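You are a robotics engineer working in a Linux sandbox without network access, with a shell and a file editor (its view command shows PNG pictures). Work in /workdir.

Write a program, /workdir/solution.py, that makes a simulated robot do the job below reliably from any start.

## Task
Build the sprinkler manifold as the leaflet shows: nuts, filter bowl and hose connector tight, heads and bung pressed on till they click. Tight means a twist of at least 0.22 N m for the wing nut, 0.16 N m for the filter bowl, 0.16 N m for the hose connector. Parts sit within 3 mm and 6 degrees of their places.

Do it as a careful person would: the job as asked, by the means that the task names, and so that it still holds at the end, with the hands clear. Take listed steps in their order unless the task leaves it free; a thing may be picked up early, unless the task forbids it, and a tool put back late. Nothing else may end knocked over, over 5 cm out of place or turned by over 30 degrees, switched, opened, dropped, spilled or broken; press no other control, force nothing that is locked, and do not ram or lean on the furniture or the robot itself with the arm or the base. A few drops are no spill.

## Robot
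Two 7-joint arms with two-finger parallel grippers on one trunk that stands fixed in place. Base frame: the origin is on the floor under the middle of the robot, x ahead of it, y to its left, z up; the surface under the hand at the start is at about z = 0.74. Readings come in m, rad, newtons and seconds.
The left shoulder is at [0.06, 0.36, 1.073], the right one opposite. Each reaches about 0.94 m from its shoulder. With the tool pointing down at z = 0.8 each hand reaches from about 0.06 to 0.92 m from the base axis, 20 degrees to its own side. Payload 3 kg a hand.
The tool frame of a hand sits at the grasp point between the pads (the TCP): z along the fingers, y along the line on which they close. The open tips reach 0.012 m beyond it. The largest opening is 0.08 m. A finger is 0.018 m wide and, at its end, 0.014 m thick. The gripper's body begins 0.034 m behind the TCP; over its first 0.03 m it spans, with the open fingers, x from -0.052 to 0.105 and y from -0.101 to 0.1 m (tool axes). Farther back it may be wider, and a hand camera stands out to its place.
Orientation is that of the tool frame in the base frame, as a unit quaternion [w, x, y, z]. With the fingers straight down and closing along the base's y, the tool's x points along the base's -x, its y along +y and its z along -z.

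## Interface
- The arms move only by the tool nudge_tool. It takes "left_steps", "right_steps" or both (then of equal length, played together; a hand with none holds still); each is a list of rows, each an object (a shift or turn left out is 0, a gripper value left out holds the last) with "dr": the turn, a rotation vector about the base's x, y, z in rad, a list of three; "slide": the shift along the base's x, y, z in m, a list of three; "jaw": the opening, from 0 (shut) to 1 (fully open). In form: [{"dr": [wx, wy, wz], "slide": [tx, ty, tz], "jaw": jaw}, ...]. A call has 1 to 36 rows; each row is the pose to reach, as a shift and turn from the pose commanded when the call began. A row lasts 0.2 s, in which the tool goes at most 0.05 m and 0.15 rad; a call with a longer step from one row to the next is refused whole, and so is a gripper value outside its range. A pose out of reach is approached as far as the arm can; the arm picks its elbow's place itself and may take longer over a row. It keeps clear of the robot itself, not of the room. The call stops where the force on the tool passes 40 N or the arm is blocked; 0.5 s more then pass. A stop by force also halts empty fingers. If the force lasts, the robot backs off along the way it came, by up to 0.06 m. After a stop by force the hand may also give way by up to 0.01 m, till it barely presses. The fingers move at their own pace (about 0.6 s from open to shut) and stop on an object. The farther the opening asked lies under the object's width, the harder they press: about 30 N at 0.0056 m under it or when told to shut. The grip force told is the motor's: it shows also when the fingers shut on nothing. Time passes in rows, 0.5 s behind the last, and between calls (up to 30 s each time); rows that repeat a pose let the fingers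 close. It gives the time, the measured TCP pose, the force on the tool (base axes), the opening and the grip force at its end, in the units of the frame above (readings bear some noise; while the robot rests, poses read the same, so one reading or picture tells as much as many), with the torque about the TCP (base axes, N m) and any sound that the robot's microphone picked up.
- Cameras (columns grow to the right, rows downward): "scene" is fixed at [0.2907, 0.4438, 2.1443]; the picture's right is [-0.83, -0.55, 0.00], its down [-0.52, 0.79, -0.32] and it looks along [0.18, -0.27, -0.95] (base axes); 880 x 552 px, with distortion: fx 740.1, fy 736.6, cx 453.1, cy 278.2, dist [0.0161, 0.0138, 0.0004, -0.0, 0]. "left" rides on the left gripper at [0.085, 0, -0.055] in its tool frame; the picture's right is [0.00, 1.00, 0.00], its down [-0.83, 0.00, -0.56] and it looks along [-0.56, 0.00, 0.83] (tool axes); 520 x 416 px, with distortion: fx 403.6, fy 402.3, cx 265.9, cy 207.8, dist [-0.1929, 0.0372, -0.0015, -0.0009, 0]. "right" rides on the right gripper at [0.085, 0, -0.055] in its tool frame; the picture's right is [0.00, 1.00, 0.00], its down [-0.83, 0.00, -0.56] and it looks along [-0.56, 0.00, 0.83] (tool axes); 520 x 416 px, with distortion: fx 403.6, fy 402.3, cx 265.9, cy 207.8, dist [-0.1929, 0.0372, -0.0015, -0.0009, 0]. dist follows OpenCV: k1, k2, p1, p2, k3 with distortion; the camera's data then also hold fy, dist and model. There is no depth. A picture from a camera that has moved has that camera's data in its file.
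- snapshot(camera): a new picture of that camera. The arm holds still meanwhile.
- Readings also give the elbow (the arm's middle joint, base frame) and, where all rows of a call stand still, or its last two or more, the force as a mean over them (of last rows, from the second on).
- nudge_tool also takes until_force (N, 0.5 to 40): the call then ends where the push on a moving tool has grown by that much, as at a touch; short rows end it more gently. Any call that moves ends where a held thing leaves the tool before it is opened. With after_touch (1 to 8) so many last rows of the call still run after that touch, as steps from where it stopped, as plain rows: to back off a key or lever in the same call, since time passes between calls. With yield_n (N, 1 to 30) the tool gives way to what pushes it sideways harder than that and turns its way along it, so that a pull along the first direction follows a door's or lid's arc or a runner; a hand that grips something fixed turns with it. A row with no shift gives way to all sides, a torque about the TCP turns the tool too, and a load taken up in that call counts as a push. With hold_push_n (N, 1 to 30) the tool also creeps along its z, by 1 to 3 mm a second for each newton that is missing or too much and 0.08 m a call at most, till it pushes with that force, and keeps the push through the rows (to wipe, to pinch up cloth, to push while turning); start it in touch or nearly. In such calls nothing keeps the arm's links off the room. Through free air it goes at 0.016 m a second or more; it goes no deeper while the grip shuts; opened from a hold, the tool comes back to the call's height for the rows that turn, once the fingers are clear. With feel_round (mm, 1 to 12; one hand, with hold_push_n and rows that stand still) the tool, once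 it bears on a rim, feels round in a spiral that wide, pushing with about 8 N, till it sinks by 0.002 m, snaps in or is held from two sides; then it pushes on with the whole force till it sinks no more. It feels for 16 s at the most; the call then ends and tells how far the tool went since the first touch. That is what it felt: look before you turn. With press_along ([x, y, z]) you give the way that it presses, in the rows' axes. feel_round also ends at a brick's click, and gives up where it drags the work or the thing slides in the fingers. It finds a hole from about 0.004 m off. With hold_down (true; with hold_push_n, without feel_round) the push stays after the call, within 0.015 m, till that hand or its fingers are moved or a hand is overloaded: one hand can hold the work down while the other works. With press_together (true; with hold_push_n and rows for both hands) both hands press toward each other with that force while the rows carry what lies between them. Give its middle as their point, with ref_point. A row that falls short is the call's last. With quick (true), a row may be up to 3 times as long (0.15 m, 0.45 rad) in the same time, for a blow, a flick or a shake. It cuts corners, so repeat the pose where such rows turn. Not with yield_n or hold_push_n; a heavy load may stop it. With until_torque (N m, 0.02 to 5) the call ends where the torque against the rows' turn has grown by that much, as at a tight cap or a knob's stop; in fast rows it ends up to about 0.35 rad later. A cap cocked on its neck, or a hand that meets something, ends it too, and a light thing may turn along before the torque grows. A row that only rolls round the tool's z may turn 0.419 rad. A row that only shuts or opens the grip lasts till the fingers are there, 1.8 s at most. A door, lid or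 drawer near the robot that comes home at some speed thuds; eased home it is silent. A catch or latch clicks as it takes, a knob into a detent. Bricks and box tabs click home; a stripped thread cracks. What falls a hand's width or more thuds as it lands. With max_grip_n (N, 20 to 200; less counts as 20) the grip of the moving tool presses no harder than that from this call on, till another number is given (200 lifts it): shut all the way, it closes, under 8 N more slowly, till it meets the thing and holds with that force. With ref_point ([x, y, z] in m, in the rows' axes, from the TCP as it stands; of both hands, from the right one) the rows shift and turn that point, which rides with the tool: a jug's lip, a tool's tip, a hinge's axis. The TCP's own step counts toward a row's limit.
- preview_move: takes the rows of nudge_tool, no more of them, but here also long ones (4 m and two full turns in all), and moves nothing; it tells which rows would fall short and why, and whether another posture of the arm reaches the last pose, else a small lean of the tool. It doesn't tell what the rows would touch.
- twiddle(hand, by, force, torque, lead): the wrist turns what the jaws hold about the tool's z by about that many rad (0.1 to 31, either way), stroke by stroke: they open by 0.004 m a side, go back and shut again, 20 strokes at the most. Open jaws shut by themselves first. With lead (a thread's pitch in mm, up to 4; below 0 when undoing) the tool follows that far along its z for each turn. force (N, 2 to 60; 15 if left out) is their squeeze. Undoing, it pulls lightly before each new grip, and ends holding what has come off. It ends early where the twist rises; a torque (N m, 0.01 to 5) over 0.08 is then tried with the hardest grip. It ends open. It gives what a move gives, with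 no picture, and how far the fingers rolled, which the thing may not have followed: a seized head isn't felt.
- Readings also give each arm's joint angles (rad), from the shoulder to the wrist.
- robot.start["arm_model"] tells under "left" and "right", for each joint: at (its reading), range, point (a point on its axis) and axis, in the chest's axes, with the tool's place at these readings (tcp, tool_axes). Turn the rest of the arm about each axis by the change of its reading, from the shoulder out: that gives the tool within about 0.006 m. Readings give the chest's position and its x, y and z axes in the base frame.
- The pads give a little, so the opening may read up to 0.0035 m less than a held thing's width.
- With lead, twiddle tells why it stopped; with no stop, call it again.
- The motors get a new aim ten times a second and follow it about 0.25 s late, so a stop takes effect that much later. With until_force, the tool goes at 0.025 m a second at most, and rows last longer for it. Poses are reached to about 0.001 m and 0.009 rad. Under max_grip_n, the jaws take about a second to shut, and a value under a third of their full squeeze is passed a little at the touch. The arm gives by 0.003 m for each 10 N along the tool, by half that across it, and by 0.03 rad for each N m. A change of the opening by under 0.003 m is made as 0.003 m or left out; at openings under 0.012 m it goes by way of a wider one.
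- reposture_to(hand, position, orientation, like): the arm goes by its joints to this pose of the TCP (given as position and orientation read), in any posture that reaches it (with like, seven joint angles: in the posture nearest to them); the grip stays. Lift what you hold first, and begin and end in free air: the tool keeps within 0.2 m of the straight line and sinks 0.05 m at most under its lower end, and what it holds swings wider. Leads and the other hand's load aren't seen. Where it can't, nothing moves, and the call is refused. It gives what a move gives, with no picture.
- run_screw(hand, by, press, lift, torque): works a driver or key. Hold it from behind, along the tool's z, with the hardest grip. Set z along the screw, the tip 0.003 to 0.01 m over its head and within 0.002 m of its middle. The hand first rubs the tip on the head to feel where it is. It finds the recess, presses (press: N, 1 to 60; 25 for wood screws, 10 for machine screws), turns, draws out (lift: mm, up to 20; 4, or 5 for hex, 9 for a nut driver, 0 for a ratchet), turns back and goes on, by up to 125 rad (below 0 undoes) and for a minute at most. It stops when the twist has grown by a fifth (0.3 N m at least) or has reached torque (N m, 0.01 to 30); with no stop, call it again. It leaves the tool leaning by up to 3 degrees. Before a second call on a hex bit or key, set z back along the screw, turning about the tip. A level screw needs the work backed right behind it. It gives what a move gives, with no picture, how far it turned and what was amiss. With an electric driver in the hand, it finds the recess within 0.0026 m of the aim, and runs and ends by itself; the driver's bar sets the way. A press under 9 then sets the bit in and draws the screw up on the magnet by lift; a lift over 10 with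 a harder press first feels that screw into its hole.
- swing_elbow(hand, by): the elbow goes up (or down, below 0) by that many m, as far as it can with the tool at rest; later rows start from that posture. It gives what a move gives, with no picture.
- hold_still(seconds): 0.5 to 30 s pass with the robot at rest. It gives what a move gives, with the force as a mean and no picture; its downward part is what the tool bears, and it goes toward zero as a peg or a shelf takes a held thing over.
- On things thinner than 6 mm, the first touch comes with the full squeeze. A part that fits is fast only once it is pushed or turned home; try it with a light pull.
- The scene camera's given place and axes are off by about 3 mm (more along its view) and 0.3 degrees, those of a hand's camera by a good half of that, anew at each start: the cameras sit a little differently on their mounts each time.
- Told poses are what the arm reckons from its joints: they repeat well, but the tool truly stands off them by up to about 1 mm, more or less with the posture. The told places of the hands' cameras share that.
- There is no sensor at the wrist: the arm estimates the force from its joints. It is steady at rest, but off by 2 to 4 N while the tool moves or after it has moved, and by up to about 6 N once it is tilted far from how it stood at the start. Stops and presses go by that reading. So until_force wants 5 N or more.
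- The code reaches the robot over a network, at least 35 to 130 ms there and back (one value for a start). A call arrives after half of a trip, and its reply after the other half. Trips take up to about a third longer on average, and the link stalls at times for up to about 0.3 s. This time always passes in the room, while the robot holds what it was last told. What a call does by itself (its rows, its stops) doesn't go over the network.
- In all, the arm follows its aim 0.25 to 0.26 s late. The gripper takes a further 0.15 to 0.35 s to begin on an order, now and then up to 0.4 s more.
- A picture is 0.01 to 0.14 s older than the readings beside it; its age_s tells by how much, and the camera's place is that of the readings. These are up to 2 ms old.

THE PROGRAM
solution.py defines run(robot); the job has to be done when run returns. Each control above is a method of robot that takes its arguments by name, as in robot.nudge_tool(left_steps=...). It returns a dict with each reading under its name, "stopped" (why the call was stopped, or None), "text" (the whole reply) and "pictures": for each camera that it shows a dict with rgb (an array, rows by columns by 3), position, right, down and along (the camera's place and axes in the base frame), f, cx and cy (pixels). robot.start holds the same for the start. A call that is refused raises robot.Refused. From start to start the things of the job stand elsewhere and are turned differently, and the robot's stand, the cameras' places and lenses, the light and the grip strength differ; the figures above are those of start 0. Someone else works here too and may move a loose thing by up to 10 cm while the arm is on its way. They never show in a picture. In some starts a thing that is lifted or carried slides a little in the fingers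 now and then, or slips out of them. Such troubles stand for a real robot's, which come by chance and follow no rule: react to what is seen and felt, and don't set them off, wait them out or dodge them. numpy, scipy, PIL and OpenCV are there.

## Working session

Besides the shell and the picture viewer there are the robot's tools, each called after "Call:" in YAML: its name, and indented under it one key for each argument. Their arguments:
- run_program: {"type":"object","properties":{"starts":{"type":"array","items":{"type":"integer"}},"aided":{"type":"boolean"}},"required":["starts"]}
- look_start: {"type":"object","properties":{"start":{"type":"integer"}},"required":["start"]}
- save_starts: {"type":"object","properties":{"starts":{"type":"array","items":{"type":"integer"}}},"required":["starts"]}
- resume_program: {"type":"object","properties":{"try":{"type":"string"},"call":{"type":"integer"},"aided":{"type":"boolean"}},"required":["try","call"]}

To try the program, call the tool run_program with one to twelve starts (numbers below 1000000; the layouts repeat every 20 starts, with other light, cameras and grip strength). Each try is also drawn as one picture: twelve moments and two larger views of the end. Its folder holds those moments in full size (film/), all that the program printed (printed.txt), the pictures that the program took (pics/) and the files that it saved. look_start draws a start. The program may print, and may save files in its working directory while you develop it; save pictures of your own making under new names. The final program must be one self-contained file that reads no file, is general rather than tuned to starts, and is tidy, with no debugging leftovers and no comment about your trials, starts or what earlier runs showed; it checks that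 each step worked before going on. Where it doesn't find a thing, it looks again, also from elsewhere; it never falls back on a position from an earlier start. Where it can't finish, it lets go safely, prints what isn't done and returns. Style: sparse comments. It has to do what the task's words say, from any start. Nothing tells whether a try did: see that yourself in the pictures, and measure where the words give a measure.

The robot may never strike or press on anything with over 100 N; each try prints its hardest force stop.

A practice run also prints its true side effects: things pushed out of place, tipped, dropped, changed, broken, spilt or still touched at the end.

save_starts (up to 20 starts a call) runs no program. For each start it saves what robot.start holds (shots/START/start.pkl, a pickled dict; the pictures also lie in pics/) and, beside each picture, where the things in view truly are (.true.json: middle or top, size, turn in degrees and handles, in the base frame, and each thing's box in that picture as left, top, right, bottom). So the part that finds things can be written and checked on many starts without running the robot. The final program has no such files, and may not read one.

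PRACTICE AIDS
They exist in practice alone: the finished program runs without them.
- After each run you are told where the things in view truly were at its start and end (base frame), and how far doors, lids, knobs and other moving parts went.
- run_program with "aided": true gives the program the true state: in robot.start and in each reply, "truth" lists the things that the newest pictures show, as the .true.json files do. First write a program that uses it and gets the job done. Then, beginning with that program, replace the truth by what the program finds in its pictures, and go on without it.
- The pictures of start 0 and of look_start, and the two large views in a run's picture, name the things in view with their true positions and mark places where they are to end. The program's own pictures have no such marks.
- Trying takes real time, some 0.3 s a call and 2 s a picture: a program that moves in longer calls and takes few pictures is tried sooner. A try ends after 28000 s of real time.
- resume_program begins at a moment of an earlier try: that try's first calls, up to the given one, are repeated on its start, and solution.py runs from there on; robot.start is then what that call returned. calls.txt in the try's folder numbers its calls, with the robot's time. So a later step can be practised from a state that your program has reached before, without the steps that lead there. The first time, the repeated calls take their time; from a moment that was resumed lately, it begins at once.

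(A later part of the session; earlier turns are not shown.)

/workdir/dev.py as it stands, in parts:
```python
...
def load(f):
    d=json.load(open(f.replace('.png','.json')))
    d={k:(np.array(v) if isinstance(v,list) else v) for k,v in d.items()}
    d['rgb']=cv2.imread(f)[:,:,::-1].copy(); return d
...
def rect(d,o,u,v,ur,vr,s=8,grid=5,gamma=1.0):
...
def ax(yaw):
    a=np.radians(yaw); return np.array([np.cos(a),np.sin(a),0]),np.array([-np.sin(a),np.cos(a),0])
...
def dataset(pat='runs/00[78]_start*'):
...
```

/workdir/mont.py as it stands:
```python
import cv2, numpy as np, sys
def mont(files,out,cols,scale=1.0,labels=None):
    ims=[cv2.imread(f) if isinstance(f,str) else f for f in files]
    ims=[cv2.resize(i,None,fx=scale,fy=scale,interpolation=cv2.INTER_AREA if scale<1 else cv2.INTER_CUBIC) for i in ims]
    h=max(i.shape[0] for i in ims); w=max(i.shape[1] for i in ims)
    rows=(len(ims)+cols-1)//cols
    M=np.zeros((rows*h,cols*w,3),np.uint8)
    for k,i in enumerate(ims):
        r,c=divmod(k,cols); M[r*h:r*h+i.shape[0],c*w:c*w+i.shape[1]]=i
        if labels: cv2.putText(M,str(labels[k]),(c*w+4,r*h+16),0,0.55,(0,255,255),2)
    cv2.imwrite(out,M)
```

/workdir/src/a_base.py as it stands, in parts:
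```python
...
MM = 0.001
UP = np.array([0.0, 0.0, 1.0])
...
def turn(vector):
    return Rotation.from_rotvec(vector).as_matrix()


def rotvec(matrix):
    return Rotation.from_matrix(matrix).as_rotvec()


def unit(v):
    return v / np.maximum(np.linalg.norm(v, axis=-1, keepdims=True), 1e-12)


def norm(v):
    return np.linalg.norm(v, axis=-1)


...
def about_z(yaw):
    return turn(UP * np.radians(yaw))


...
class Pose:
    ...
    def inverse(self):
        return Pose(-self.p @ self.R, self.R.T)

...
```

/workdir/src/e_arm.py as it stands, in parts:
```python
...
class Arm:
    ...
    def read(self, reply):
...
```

View /workdir/v/a.png

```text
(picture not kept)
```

```bash
cd /workdir
ls src; python3 - <<'E'
from dev import *
D=dataset()
# triangulate leaflet / mat corners by hand: show rectified top views in slab frame
L=D[21]; c,yaw=L['slab']; u,v=ax(yaw)
ims=[]
for s in (21,37):
    L=D[s]; c,yaw=L['slab']; u,v=ax(yaw)
    for x in L['shots']:
        if x['tag']=='first': ims.append(rect(load(x['file']),c,u,v,(-520,520),(-300,400),0.85,50))
mont(ims,'v/a.png',2)
import pickle
d=pickle.load(open('shots/4/start.pkl','rb'))['pictures']['scene']
def ray(d,px):
    K=np.array([[d['f'],0,d['cx']],[0,d['fy'],d['cy']],[0,0,1]]); n=cv2.undistortPoints(np.array([[px]],float),K,np.array(d['dist'],float))[0,0]
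    return d['along']+n[0]*d['right']+n[1]*d['down']
def tri(obs):
    A=np.zeros((3,3)); b=np.zeros(3)
    for s,px in obs:
        d=pickle.load(open(f'shots/{s}/start.pkl','rb'))['pictures']['scene']
        T=[t for c in ['scene','left','right'] for t in json.load(open(f'shots/{s}/pics/000_{c}.true.json'))['things'] if t['name']=='long riser'][0]
        u,v=ax(T['yaw']); c=np.array(T['centre'])-0.293*u-0.03*v; c[2]=0.752; R=np.array([u,v,Z])
        r=R@ray(d,px); r/=np.linalg.norm(r); o=R@(d['position']-c); M=np.eye(3)-np.outer(r,r); A+=M; b+=M@o
    return np.linalg.solve(A,b).round(3)
print('top left',tri([(4,(199,166)),(8,(72,176)),(11,(1025-880,705-552)),(5,(1530-880,43))]))
print('top right',tri([(4,(361,101)),(11,(1181-880,563-552)),(5,(1660-880,148)),(10,(778,713-552))]))
print('bot left',tri([(4,(277,312)),(8,(216,279)),(11,(1167-880,862-552))]))
print('bot right',tri([(4,(417,228)),(8,(359,117)),(5,(1527-880,298)),(10,(641,870-552))]))
print('mat fl',tri([(4,(322,490)),(8,(287,521)),(11,(1337-880,1094-552))]),'bl',tri([(4,(101,340)),(8,(46,319)),(11,(961-880,953-552))]))
print('mat fr',tri([(5,(1336-880,470)),(10,(460,1076-552)),(8,(586,133))]),'br',tri([(5,(1729-880,392)),(10,(854,964-552)),(6,(858,898-552))]))
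E
```

```text
a_base.py
e_arm.py
top left [-0.198  0.325  0.266]
top right [0.212 0.317 0.269]
bot left [-0.2    0.171 -0.   ]
bot right [0.212 0.167 0.007]
mat fl [-0.443 -0.206 -0.006] bl [-0.442  0.371 -0.009]
mat fr [ 0.452 -0.207  0.007] br [ 0.433  0.396 -0.031]
```

View /workdir/v/a.png

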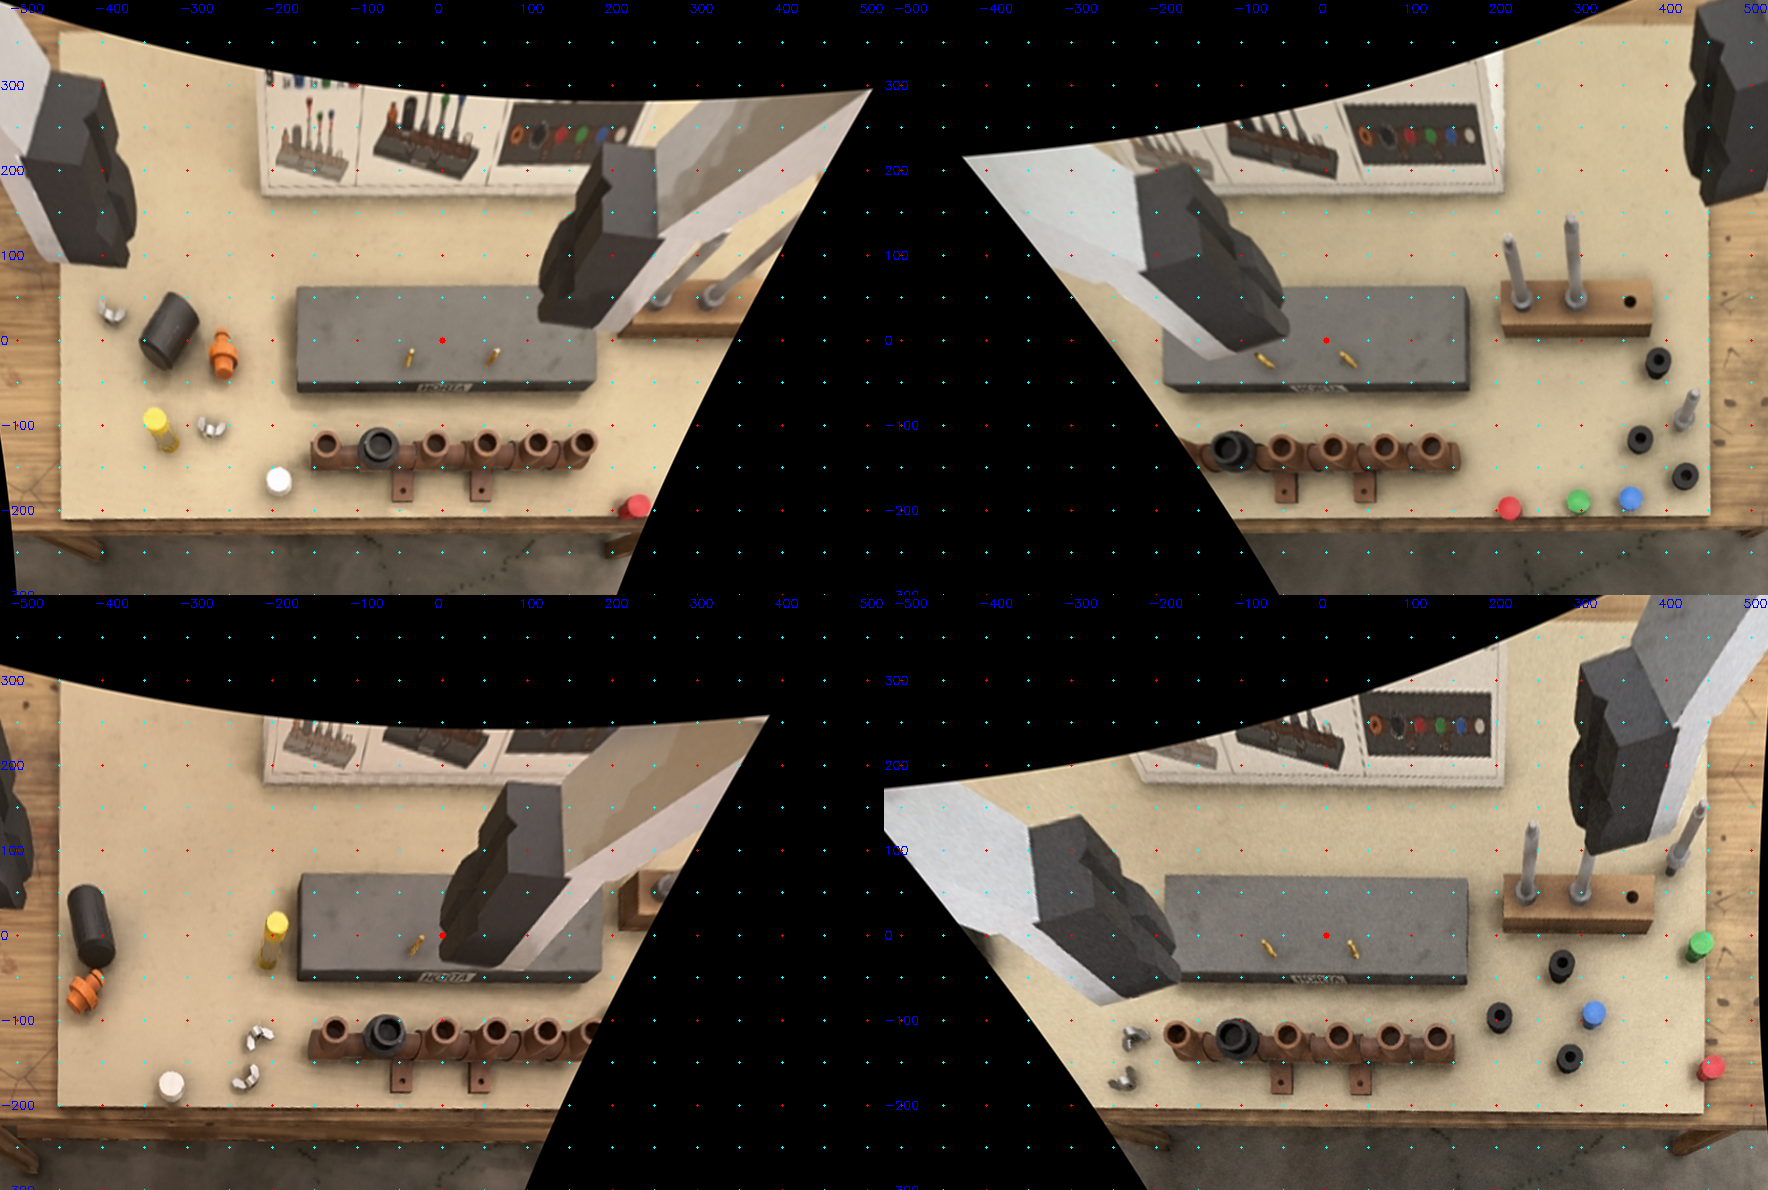

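```bash
cd /workdir; python3 - <<'E'
from dev import *
f=sorted(glob.glob('runs/004_start3/pics/*_right.png'))[1:]
o=[0.5,0.2,1.1]; X=np.array([1.,0,0])
ims=[rect(load(f[0]),o,-X,Z,(-70,120),(-25,150),4),rect(load(f[1]),o,X,Z,(-115,115),(-25,150),4),rect(load(f[2]),o,X,Z,(-50,50),(-25,50),9)]
mont(ims[:2],'v/a.png',2); a=cv2.imread('v/a.png'); mont([a,ims[2]],'v/a.png',1)
E
```

```text
(no output)
```

View /workdir/v/a.png

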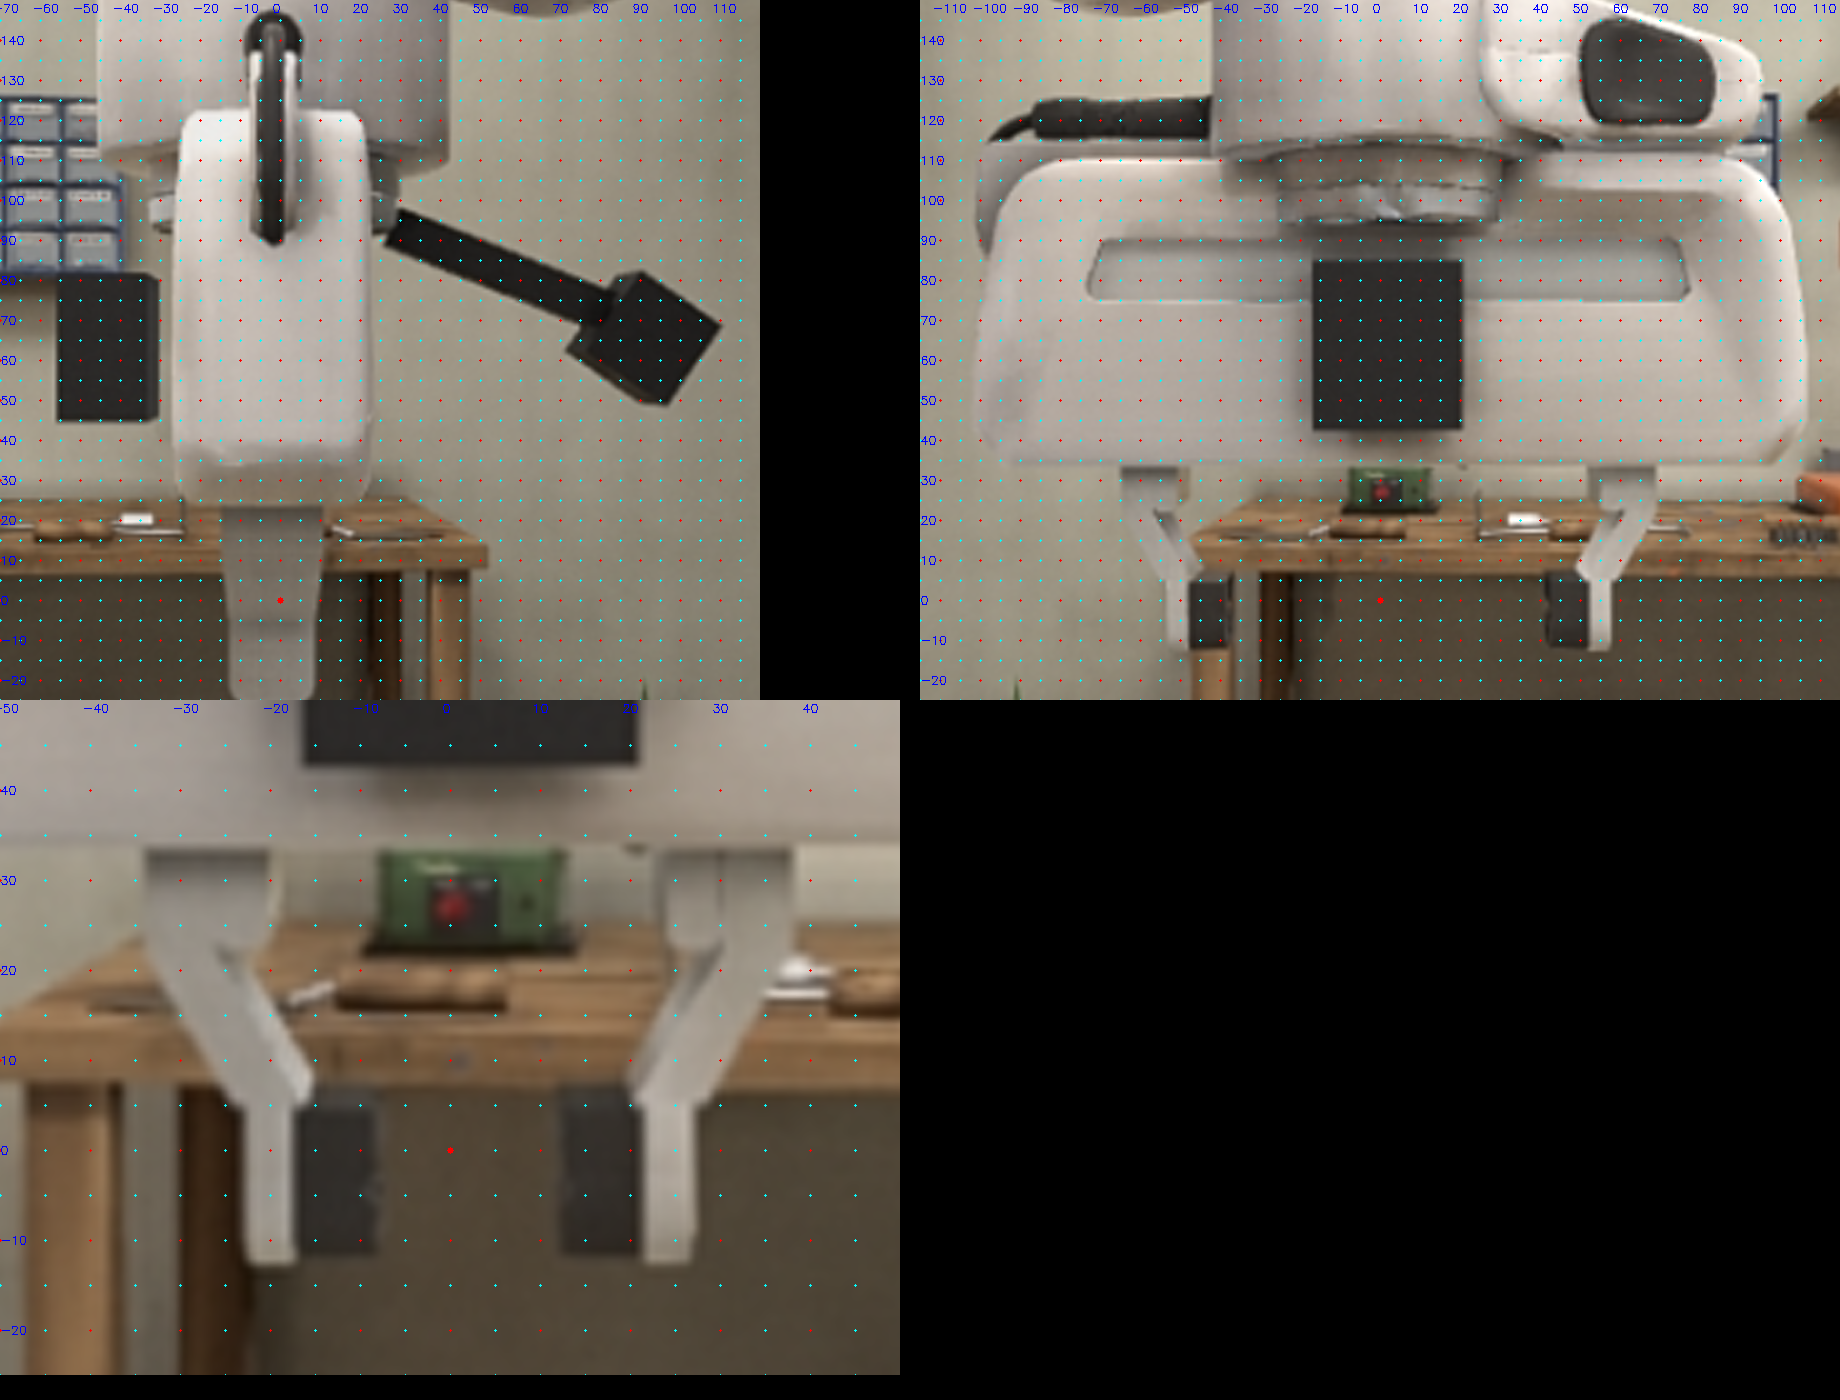

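```bash
cd /workdir
cat > src/b_shapes.py <<'E'
# ---------------------------------------------------------------- shapes (drawn in mm)

def ring(radius, z, x=0.0, y=0.0, count=32):
    a = (np.arange(count) + 0.5) * 2 * np.pi / count
    return np.column_stack([x + radius * np.cos(a), y + radius * np.sin(a), np.full(count, float(z))])


def drum(radius, bottom, top, *more, x=0.0):
    return np.vstack([ring(r, z, x) for r, z in ((radius, bottom), (radius, top), *more)])


def barrel(radius, left, right, height):
    return drum(radius, left, right)[:, [2, 1, 0]] + [0, 0, height]


def brick(xs, ys, zs):
    return np.array([(x, y, z) for x in xs for y in ys for z in zs], float)


def along(a, b, step):
    count = int(np.ceil(norm(b - a) / step))
    return a + np.outer((np.arange(count) + 0.5) / count, b - a)


class Shape:
    """A union of convex pieces; marks are level circles drawn on them, such as bores."""

    def __init__(self, *pieces, marks=(), step=1.5 * MM):
        self.pieces = [np.array(piece, float) * MM for piece in pieces]
        hulls = [ConvexHull(piece) for piece in self.pieces]
        self.planes = [np.unique(hull.equations.round(7), axis=0) for hull in hulls]
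        edges, skin = [], []
        for hull in hulls:
            normals = hull.equations[:, :3]
            for i, (corners, others) in enumerate(zip(hull.simplices, hull.neighbors)):
                for k, j in enumerate(others):
                    if j > i and normals[i] @ normals[j] < 0.9999:
                        a, b = hull.points[np.delete(corners, k)]
                        edges += [(p, unit(b - a), normals[i], normals[j]) for p in along(a, b, step)]
                a, b, c = hull.points[corners]
                count = int(max(norm(b - a), norm(c - a), norm(c - b)) / (3 * step)) + 1
                skin += [a + ((b - a) * m + (c - a) * n) / count
                         for m in range(count + 1) for n in range(count + 1 - m)]
        for mark, facing in marks:
            for a, b in zip(mark * MM, np.roll(mark, 1, 0) * MM):
                edges.append(((a + b) / 2, unit(b - a), facing * UP, facing * UP))
        edges, skin = np.array(edges), np.array(skin)
        self.edges = edges[self.depth(edges[:, 0]) > -0.3 * MM]
        cosine = (self.edges[:, 2] * self.edges[:, 3]).sum(1)
        self.crease = (cosine < 0.75) | (cosine > 0.99995)
        self.skin = skin[np.unique((skin / (2 * step)).round(), axis=0, return_index=True)[1]]
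        self.corners = np.vstack(self.pieces)
        self.middle = (self.corners.min(0) + self.corners.max(0)) / 2
        self.radius = norm(self.corners - self.middle).max()
        self.height = self.corners[:, 2].max()

    def depth(self, points):
        """About the distance from the surface, negative inside."""
        return np.min([(points @ e[:, :3].T + e[:, 3]).max(-1) for e in self.planes], 0)

    def outline(self, eye):
        """Points and directions of the edges that face the eye."""
        view = eye - self.edges[:, 0]
        first, second = ((view * self.edges[:, k]).sum(1) > 0 for k in (2, 3))
        return self.edges[(first != second) | (self.crease & first), :2].transpose(1, 0, 2)

    def hides(self, points, eye, margin):
        hidden = np.zeros(len(points), bool)
        way = eye - points
        near = norm(np.cross(self.middle - points, unit(way))) < self.radius + abs(margin)
        if near.any():
            for e in self.planes:
                gap, slope = points[near] @ e[:, :3].T + e[:, 3] - margin, way[near] @ e[:, :3].T
                cross = -gap / np.where(np.abs(slope) < 1e-9, 1e-9, slope)
                enter = np.where(slope < -1e-9, cross, 0).max(1).clip(0)
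                hidden[near] |= enter < np.where(slope < -1e-9, 1, cross).min(1).clip(None, 1)
        return hidden


def riser_shape(length):
    return Shape(drum(5.75, 0, 19), drum(12, 18, 26), drum(6.75, 25, length - 9), drum(4.4, length - 10, length))


PORTS = dict(connector=-140.0, filter=-80.0, long=-20.0, short=35.0, medium=90.0, bung=141.0)
PORT_TOP, SLAB_TOP, STUD_TOP = 46.0, 25.0, 47.0
STUD_X, STUD_Y, LUG_Y, LUG_TOP = 47.5, -36.0, -38.0, 5.0
WING = np.array([(6, 3.0), (12.3, 4.8), (17.2, 12.8), (16.2, 19.2), (10.5, 19.2), (6, 9.2)])

SLAB = Shape(brick((-170, 170), (-55, 55), (0, SLAB_TOP)),
             *(drum(3, SLAB_TOP - 1, STUD_TOP) + [x, STUD_Y, 0] for x in (-STUD_X, STUD_X)))
PIPE = Shape(barrel(12.5, -150, 150, 15.5),
             *(barrel(15.5, max(x - 18, -156), min(x + 18, 156), 15.5) for x in PORTS.values()),
             *(drum(15, 15, PORT_TOP, x=x) for name, x in PORTS.items() if name != "filter"),
             drum(23.5, 33, 37, x=PORTS["filter"]), drum(17, 25, PORT_TOP, x=PORTS["filter"]),
             *(brick((x - 12, x + 12), (-50, 0), (0, LUG_TOP)) for x in (-STUD_X, STUD_X)),
             marks=[(ring(12.5 if name == "filter" else 10.4, PORT_TOP, x), 1) for name, x in PORTS.items()]
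             + [(ring(3.8, LUG_TOP, x, LUG_Y, 16), 1) for x in (-STUD_X, STUD_X)])
BLOCK = Shape(brick((-85, 85), (-25, 25), (0, 24)))
LEAFLET = Shape([(x, y, z) for x in (-212, 212) for y, z in ((168, 0), (318, 272), (330, 0))], step=5 * MM)
NUT = Shape(drum(7.3, 0, 9.5), *([(s * x, y, z) for x, z in WING for y in (-1.8, 1.8)] for s in (-1, 1)), step=MM)
SCREEN = Shape(drum(11.8, 0, 53, (10.8, 54)))
BOWL = Shape(drum(21, 0, 61, (17, 64)), marks=[(ring(17.3, 0), -1)])
CONNECTOR = Shape(drum(10, 0, 14), drum(16, 13, 26), drum(8, 25, 44, (6.5, 48)))
BUNG = Shape(drum(10, 0, 14), drum(14.5, 13, 24.5, (13, 26)))
GROMMET = Shape(drum(10, 0, 14), drum(14.5, 13, 23), marks=[(ring(6.2, 23), 1), (ring(6.2, 0), -1)])
HEAD = Shape(drum(8.5, 0, 14), drum(13, 13, 22, (4, 26)), marks=[(ring(4.6, 0), -1)])
FINGER = Shape(brick((-9, 9), (0, 14.5), (-6, 12)),
               np.vstack([brick((-9, 9), (6, 14.5), (6,)), brick((-10.5, 10.5), (11, 25.5), (-22, -34))]))


class Thing:
    def __init__(self, name, shape, colour=None, pose=None):
        self.name, self.shape, self.colour, self.pose = name, shape, colour, pose
        self.fitted = False

    @property
    def centre(self):
        return self.pose(self.shape.middle)

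    def at(self, pose):
        return Thing(self.name, self.shape, self.colour, pose)


def fingers(tool, opening):
    return [Thing("finger", FINGER, None, tool * Pose([0, side * opening / 2, 0], about_z(90 - 90 * side)))
            for side in (1, -1)]


E
cat > src/c_sight.py <<'E'
# ---------------------------------------------------------------- pictures and model fits

def twisted(pose, twist, pivot):
    R = turn(twist[3:])
    return Pose(R @ (pose.p - pivot) + pivot + twist[:3], R @ pose.R)


def freedom(slide=(0, 0, 0), spin=(0, 0, 0), axes=np.eye(3)):
    """Rows of twists, each as large as its motion is uncertain (mm and degrees)."""
    rows = np.kron(np.eye(2), axes.T) * np.r_[np.array(slide) * MM, np.radians(spin)][:, None]
    return rows[norm(rows) > 0]


class Shot:
    def __init__(self, picture, mount=Pose(), blinds=()):
        axes = np.column_stack([picture[key] for key in ("right", "down", "along")])
        self.told = Pose(picture["position"], Rotation.from_matrix(axes).as_matrix())
        self.pose = self.told * mount
        self.K = np.array([[picture["f"], 0, picture["cx"]], [0, picture["fy"], picture["cy"]], [0, 0, 1]])
        self.dist = np.array(picture["dist"], float)
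        self.rgb = np.ascontiguousarray(picture["rgb"])
        self.size = self.rgb.shape[1::-1]
        self.blinds = list(blinds)
        soft = cv2.GaussianBlur(np.sqrt(self.rgb.astype(np.float32) + 4), (0, 0), 0.7)
        self.slopes = [cv2.Scharr(soft, -1, dx, 1 - dx) / 32 for dx in (1, 0)]

    def project(self, points):
        local = self.pose.inverse()(points)
        xy = local[..., :2] / np.maximum(local[..., 2:], 0.005)
        xy = xy / np.maximum(1, norm(xy)[..., None] / 1.3)
        x, y = xy[..., 0], xy[..., 1]
        k1, k2, p1, p2, k3 = self.dist
        r = x * x + y * y
        gain = 1 + r * (k1 + r * (k2 + r * k3))
        bent = [x * gain + 2 * p1 * x * y + p2 * (r + 2 * x * x), y * gain + p1 * (r + 2 * y * y) + 2 * p2 * x * y]
        return np.stack(bent, -1) * np.diag(self.K)[:2] + self.K[:2, 2]

    def rays(self, pixels):
        xy = cv2.undistortPoints(np.array(pixels, float).reshape(-1, 1, 2), self.K, self.dist)[:, 0]
        return (np.c_[xy, np.ones(len(xy))] @ self.pose.R.T).reshape(np.shape(pixels)[:-1] + (3,))

    def ground(self, pixels, z):
        rays = self.rays(pixels)
        return self.pose.p + rays * (z - self.pose.p[2]) / np.minimum(rays[..., 2:], -0.01)

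    def inside(self, pixels, border=2):
        return ((pixels >= border) & (pixels < np.array(self.size) - 1 - border)).all(-1)

    def covered(self, points, things, margin):
        hidden = np.zeros(len(points), bool)
        for thing in things:
            back = thing.pose.inverse()
            hidden |= thing.shape.hides(back(points), back(self.pose.p), margin)
        return hidden

    def draw(self, things, grow=0):
        mask = np.zeros(self.size[::-1], np.uint8)
        for thing in things:
            for piece in thing.shape.pieces:
                hull = cv2.convexHull((16 * self.project(thing.pose(piece))).round().astype(np.int32))
                cv2.fillConvexPoly(mask, hull, 1, shift=4)
        return (cv2.dilate(mask, np.ones((2 * grow + 1,) * 2, np.uint8)) if grow else mask) > 0

    def contour(self, thing, others):
        """Visible edge points of a thing: in space, in the picture, and their normals there."""
        points, ways = thing.shape.outline(thing.pose.inverse()(self.pose.p))
        points, ways = thing.pose(points), ways @ thing.pose.R.T
        keep = self.inside(self.project(points), 3)
        points, ways = points[keep], ways[keep]
        keep = ~(self.covered(points, [thing, *others], -0.3 * MM) | self.covered(points, self.blinds, MM))
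        points, ways = points[keep], ways[keep]
        pixels = self.project(points)
        return points, pixels, unit(self.project(points + ways * 1e-4) - pixels)[:, ::-1] * [1, -1]

    def edginess(self, pixels, normals, offsets):
        spots = (pixels[:, None] + normals[:, None] * offsets[:, None]).astype(np.float32)
        gx, gy = (cv2.remap(g, spots, None, cv2.INTER_CUBIC, borderMode=cv2.BORDER_CONSTANT) for g in self.slopes)
        nx, ny = normals[:, 0, None, None], normals[:, 1, None, None]
        across = norm(gx * nx + gy * ny)
        strength = across - 0.6 * norm(gx * ny - gy * nx) - 0.5 * gaussian_filter1d(across, 7, axis=1)
        return np.maximum(strength, 0)

    def shifts(self, points, normals, twists, pivot):
        """How far each twist moves each point along its normal, in pixels."""
        moves = twists[:, None, :3] + np.cross(twists[:, None, 3:], points - pivot)
        return (((self.project(points + moves * 0.01) - self.project(points)) * normals).sum(-1) / 0.01).T


def align(strength, offsets, J, before, noise=2.0):
    """The step that brings contour points onto edges, and how well they then lie there."""
    step = np.zeros(J.shape[1])
    peak = strength / (strength.max(1, keepdims=True) + 0.12)
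    if offsets[-1] > 3:
        grid = np.linspace(-1, 1, 31)
        span = np.minimum(offsets[-1] / np.maximum(np.abs(J[:, :2]).max(0), 1e-6), 4)
        trials = np.stack(np.meshgrid(grid, grid), -1).reshape(-1, 2) * span
        cells = ((trials @ J[:, :2].T - offsets[0]) * 2).round().astype(int).clip(0, len(offsets) - 1)
        votes = gaussian_filter1d(peak, 2, axis=1)[np.arange(len(J)), cells].mean(1)
        step[:2] = trials[np.argmax(votes - 0.002 * ((trials + before[:2]) ** 2).sum(1))]
    for width in (2.0, 1.6, 1.3, 1.1, 1.0, 0.9, 0.8, 0.8, 0.8, 0.8):
        weights = peak ** 2 * np.exp(-0.5 * ((offsets - (J @ step)[:, None]) / width) ** 2)
        total = weights.sum(1) + 1e-9
        trust = total / (total + 0.5) / noise ** 2
        step = np.linalg.solve((J.T * trust) @ J + np.eye(len(step)), (J.T * trust) @ (weights @ offsets / total) - before)
    cells = ((J @ step - offsets[0]) * 2).round().astype(int).clip(0, len(offsets) - 1)
    found = strength[np.arange(len(J)), cells]
    return step, found / (found + 0.1)


def fit(thing, shots, twists, others=(), reach=(8, 3, 3)):
    """Moves a thing within its freedom till its edges lie on those seen; returns pose and score."""
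    pivot, total, score = thing.centre, np.zeros(len(twists)), 0.0
    pose = thing.pose
    for pixels_off in reach:
        offsets = np.arange(-pixels_off, pixels_off + 0.1, 0.5)
        strengths, Js = [], []
        for shot in shots:
            points, pixels, normals = shot.contour(thing.at(pose), others)
            if len(points):
                strengths.append(shot.edginess(pixels, normals, offsets))
                Js.append(shot.shifts(points, normals, twists, pivot))
        if sum(map(len, Js)) < 12:
            return thing.pose, 0.0
        step, found = align(np.vstack(strengths), offsets, np.vstack(Js), total)
        total, score = total + step, found.mean()
        pose = twisted(thing.pose, total @ twists, pivot)
    return pose, score


def calibrate(shots, things, others, mount):
    """Finds how a hand camera sits from pictures taken with the wrist turned; also moves the things."""
    lens = freedom((1.7, 1.7, 2.2), (0.17, 0.17, 0.17))
    loose = freedom((5, 5, 0), (0, 0, 2))
    starts, pivots = [t.pose for t in things], [t.centre for t in things]
    total, scores = np.zeros(6 + 3 * len(things)), []
    total[:6] = np.r_[mount.p, rotvec(mount.R)] / np.diag(lens)
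    for pixels_off in (7, 5, 3, 3, 3):
        offsets = np.arange(-pixels_off, pixels_off + 0.1, 0.5)
        strengths, Js = [], []
        for shot in shots:
            for k, thing in enumerate(things):
                points, pixels, normals = shot.contour(thing, [t for t in [*things, *others] if t is not thing])
                if len(points):
                    J = np.zeros((len(points), len(total)))
                    J[:, :6] = -shot.shifts(points, normals, lens @ np.kron(np.eye(2), shot.told.R.T), shot.told.p)
                    J[:, 6 + 3 * k:9 + 3 * k] = shot.shifts(points, normals, loose, pivots[k])
                    strengths.append(shot.edginess(pixels, normals, offsets))
                    Js.append(J)
        step, found = align(np.vstack(strengths), offsets, np.vstack(Js), total)
        scores = [part.mean() for part in np.split(found, np.cumsum([len(J) for J in Js])[:-1])]
        total = total + step
        mount = twisted(Pose(), total[:6] @ lens, np.zeros(3))
        for shot in shots:
            shot.pose = shot.told * mount
        for k, thing in enumerate(things):
            thing.pose = twisted(starts[k], total[6 + 3 * k:9 + 3 * k] @ loose, pivots[k])
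    return mount, min(scores)


E
cat > vis.py <<'E'
from dev import *
import time
for _f in sorted(glob.glob('src/[a-d]_*.py')): exec(compile(open(_f).read(),_f,'exec'))
def mkshot(x,mount=None):
    p=dict(x['pic']); p['rgb']=cv2.imread(x['file'])[:,:,::-1]
    return Shot(p,mount or Pose(),fingers(Pose(x['p'],x['R']),x['open']))
SH={'manifold pipe':PIPE,'wing nut':NUT,'filter screen':SCREEN,'filter bowl':BOWL,'hose connector':CONNECTOR,'flushing bung':BUNG,'rubber grommet':GROMMET,'long riser':riser_shape(120),'medium riser':riser_shape(100),'short riser':riser_shape(80),'red sprinkler head':HEAD,'green sprinkler head':HEAD,'blue sprinkler head':HEAD,'mounting slab':SLAB,'riser block':BLOCK}
def true_thing(t,flip=0):
    s=SH[t['name']]
    if t['name']=='wing nut' or t['tilt'] in (0,180): R=about_z(t['yaw'])@turn([np.radians(t['tilt']),0,0])
    else: R=about_z(t['yaw']+flip)@turn([0,np.radians(t['tilt']),0])
    return Thing(t['name'],s,None,Pose(np.array(t['centre'])-R@s.middle,R))
def overlay(shot,things,others=(),scale=2,crop=None,gamma=1.0):
    im=cv2.resize(shot.rgb[:,:,::-1],None,fx=scale,fy=scale,interpolation=cv2.INTER_CUBIC)
    if gamma!=1: im=(255*(im/255.)**gamma).astype(np.uint8)
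    for t in things:
        _,px,_=shot.contour(t,[o for o in list(things)+list(others) if o is not t])
        for p in px: cv2.circle(im,tuple((((p+0.5)*scale-0.5)*8).round().astype(int)),5,(255,255,0),-1,cv2.LINE_AA,3)
    if crop:
        c=(shot.project(things[0].centre)*scale).astype(int); h=crop*scale
        im=cv2.copyMakeBorder(im,2*h,2*h,2*h,2*h,cv2.BORDER_CONSTANT); c=c.clip(-h,np.array(shot.size)*scale+h)+2*h; im=im[c[1]-h:c[1]+h,c[0]-h:c[0]+h]
    return im[::-1,::-1].copy()
E
cat > t1.py <<'E'
from vis import *
D=dataset(); CAL={}
for s,L in D.items():
    c,yaw=L['slab']
    for side in ('left','right'):
        shots=[mkshot(x) for x in L['shots'] if x['tag']=='calib' and x['side']==side]
        pipe=true_thing([t for t in L['T'] if t['name']=='manifold pipe'][0]); slab=Thing('slab',SLAB,None,Pose(c,about_z(yaw)))
        t0=time.time()
        for t in (pipe,slab): t.pose,sc=fit(t,shots[1:2],freedom((4,4,0),(0,0,1.5)),reach=(14,5,3))
        m,sc=calibrate(shots,[pipe,slab],[],Pose())
        CAL[s,side]=(m,pipe.pose,slab.pose)
        print(s,side,(m.p*1000).round(2),np.degrees(rotvec(m.R)).round(2),round(sc,2),(pipe.centre*1000).round(1),round(pipe.pose.yaw,2),(slab.centre*1000).round(1)[:2],round(slab.pose.yaw,2),round(time.time()-t0,1))
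        if s==21 and side=='left': mont([overlay(x,[pipe,slab]) for x in shots[:2]],'v/a.png',2)
pickle.dump({k:[(p.p,p.R) for p in v] for k,v in CAL.items()},open('cal.pkl','wb'))
E
python3 t1.py
```

```text
20 left [ 0.84 -0.71  3.36] [-0.46  0.03  0.06] 0.59 [529.8  13.9 775. ] -96.42 [677.3  -3. ] -96.33 1.5
20 right [ 1.87 -1.26  1.02] [-0.18  0.12  0.07] 0.6 [529.8  14.3 775. ] -96.57 [677.3  -2.1] -96.64 1.4
29 left [ 0.81 -0.54 -2.07] [-0.03  0.08  0.04] 0.59 [625.5 -19.3 775. ] -88.07 [773.8 -14.4] -87.94 1.5
29 right [-0.19 -1.31 -3.81] [-0.04 -0.01 -0.02] 0.57 [625.7 -18.3 775. ] -88.23 [773.8 -13.2] -88.22 1.4
21 left [-0.59 -2.08 -4.84] [-0.21  0.07  0.05] 0.58 [634.5  57.3 775. ] -94.89 [782.3  45. ] -94.91 1.4
21 right [1.32 0.29 0.08] [-0.13  0.14  0.09] 0.56 [635.3  56.3 775. ] -94.62 [783.   45.3] -94.68 1.3
22 left [ 0.18 -1.35 -4.29] [-0.26  0.04  0.01] 0.57 [478.2  53.8 775. ] 93.28 [643.3 117.7] -84.7 1.4
22 right [ 1.58  0.7  -3.74] [-0.14 -0.08 -0.09] 0.59 [477.2  53.8 775. ] 93.08 [642.5 116.5] -84.97 1.5
24 left [-0.8  -1.78 -1.44] [-0.12  0.   -0.01] 0.59 [647.1 117.9 775. ] -89.56 [795.5 119.2] -89.45 1.4
24 right [ 0.9  -0.77 -0.23] [-0.12  0.07  0.03] 0.58 [647.1 118.4 775. ] -89.22 [795.4 121. ] -89.26 1.5
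25 left [ 2.5  -1.26 -0.97] [-0.3   0.01  0.  ] 0.56 [536.7  33.7 775. ] 84.26 [703.1 -16.8] -93.4 1.3
25 right [ 0.4  -0.95 -0.96] [ 0.03 -0.06 -0.04] 0.57 [536.2  33.1 775. ] 84.86 [703.9 -15.6] -92.64 1.4
27 left [ 1.24  0.93 -3.32] [-0.38  0.12  0.07] 0.6 [589.1  54.1 775. ] -90.16 [737.5  53.6] -90.02 1.1
27 right [-0.22 -1.29 -2.18] [-0.36  0.04 -0.01] 0.58 [588.2  55.2 775. ] -89.83 [736.6  55.9] -89.75 1.5
31 left [ 1.89 -2.93  0.88] [-0.22  0.05 -0.01] 0.58 [648.1  15.  775. ] -89.97 [796.4  14.9] -89.85 1.5
31 right [ 0.67 -0.96 -2.86] [-0.14  0.05  0.02] 0.57 [647.9  14.5 775. ] -90.03 [796.1  14.8] -90.01 1.5
32 left [ 3.15 -1.14 -2.74] [-0.34 -0.01 -0.07] 0.57 [636.7  38.  775. ] 99.53 [793.1 -10.6] -88.37 1.4
32 right [0.32 1.36 1.59] [-0.17 -0.12 -0.13] 0.56 [636.8  38.6 775. ] 99.57 [793.5 -10. ] -88.42 1.4
35 left [ 0.71 -0.33 -3.02] [-0.04  0.13  0.08] 0.59 [648.7 115.1 775. ] -90.53 [797.6 113.9] -90.46 1.5
35 right [-1.18  0.3   0.31] [-0.02 -0.12 -0.07] 0.58 [648.6 114.2 775. ] -90.45 [796.9 114. ] -90.48 1.4
37 left [ 0.7  -0.3  -3.06] [-0.21  0.07  0.05] 0.59 [670.5 -71.  775. ] -95.42 [818.1 -85.2] -95.34 1.5
37 right [ 0.38  1.6  -0.62] [-0.23 -0.08 -0.09] 0.6 [670.6 -70.4 775. ] -95.45 [818.2 -83.7] -95.51 1.4
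38 left [ 0.28 -4.81  2.88] [-0.18 -0.05 -0.06] 0.58 [575.4 126.8 775. ] 95.88 [722.2 107.9] -87.72 1.5
38 right [ 2.74  1.66 -1.76] [-0.1   0.01 -0.05] 0.59 [575.1 127.1 775. ] 95.6 [722.2 107.9] -88.13 1.4
```

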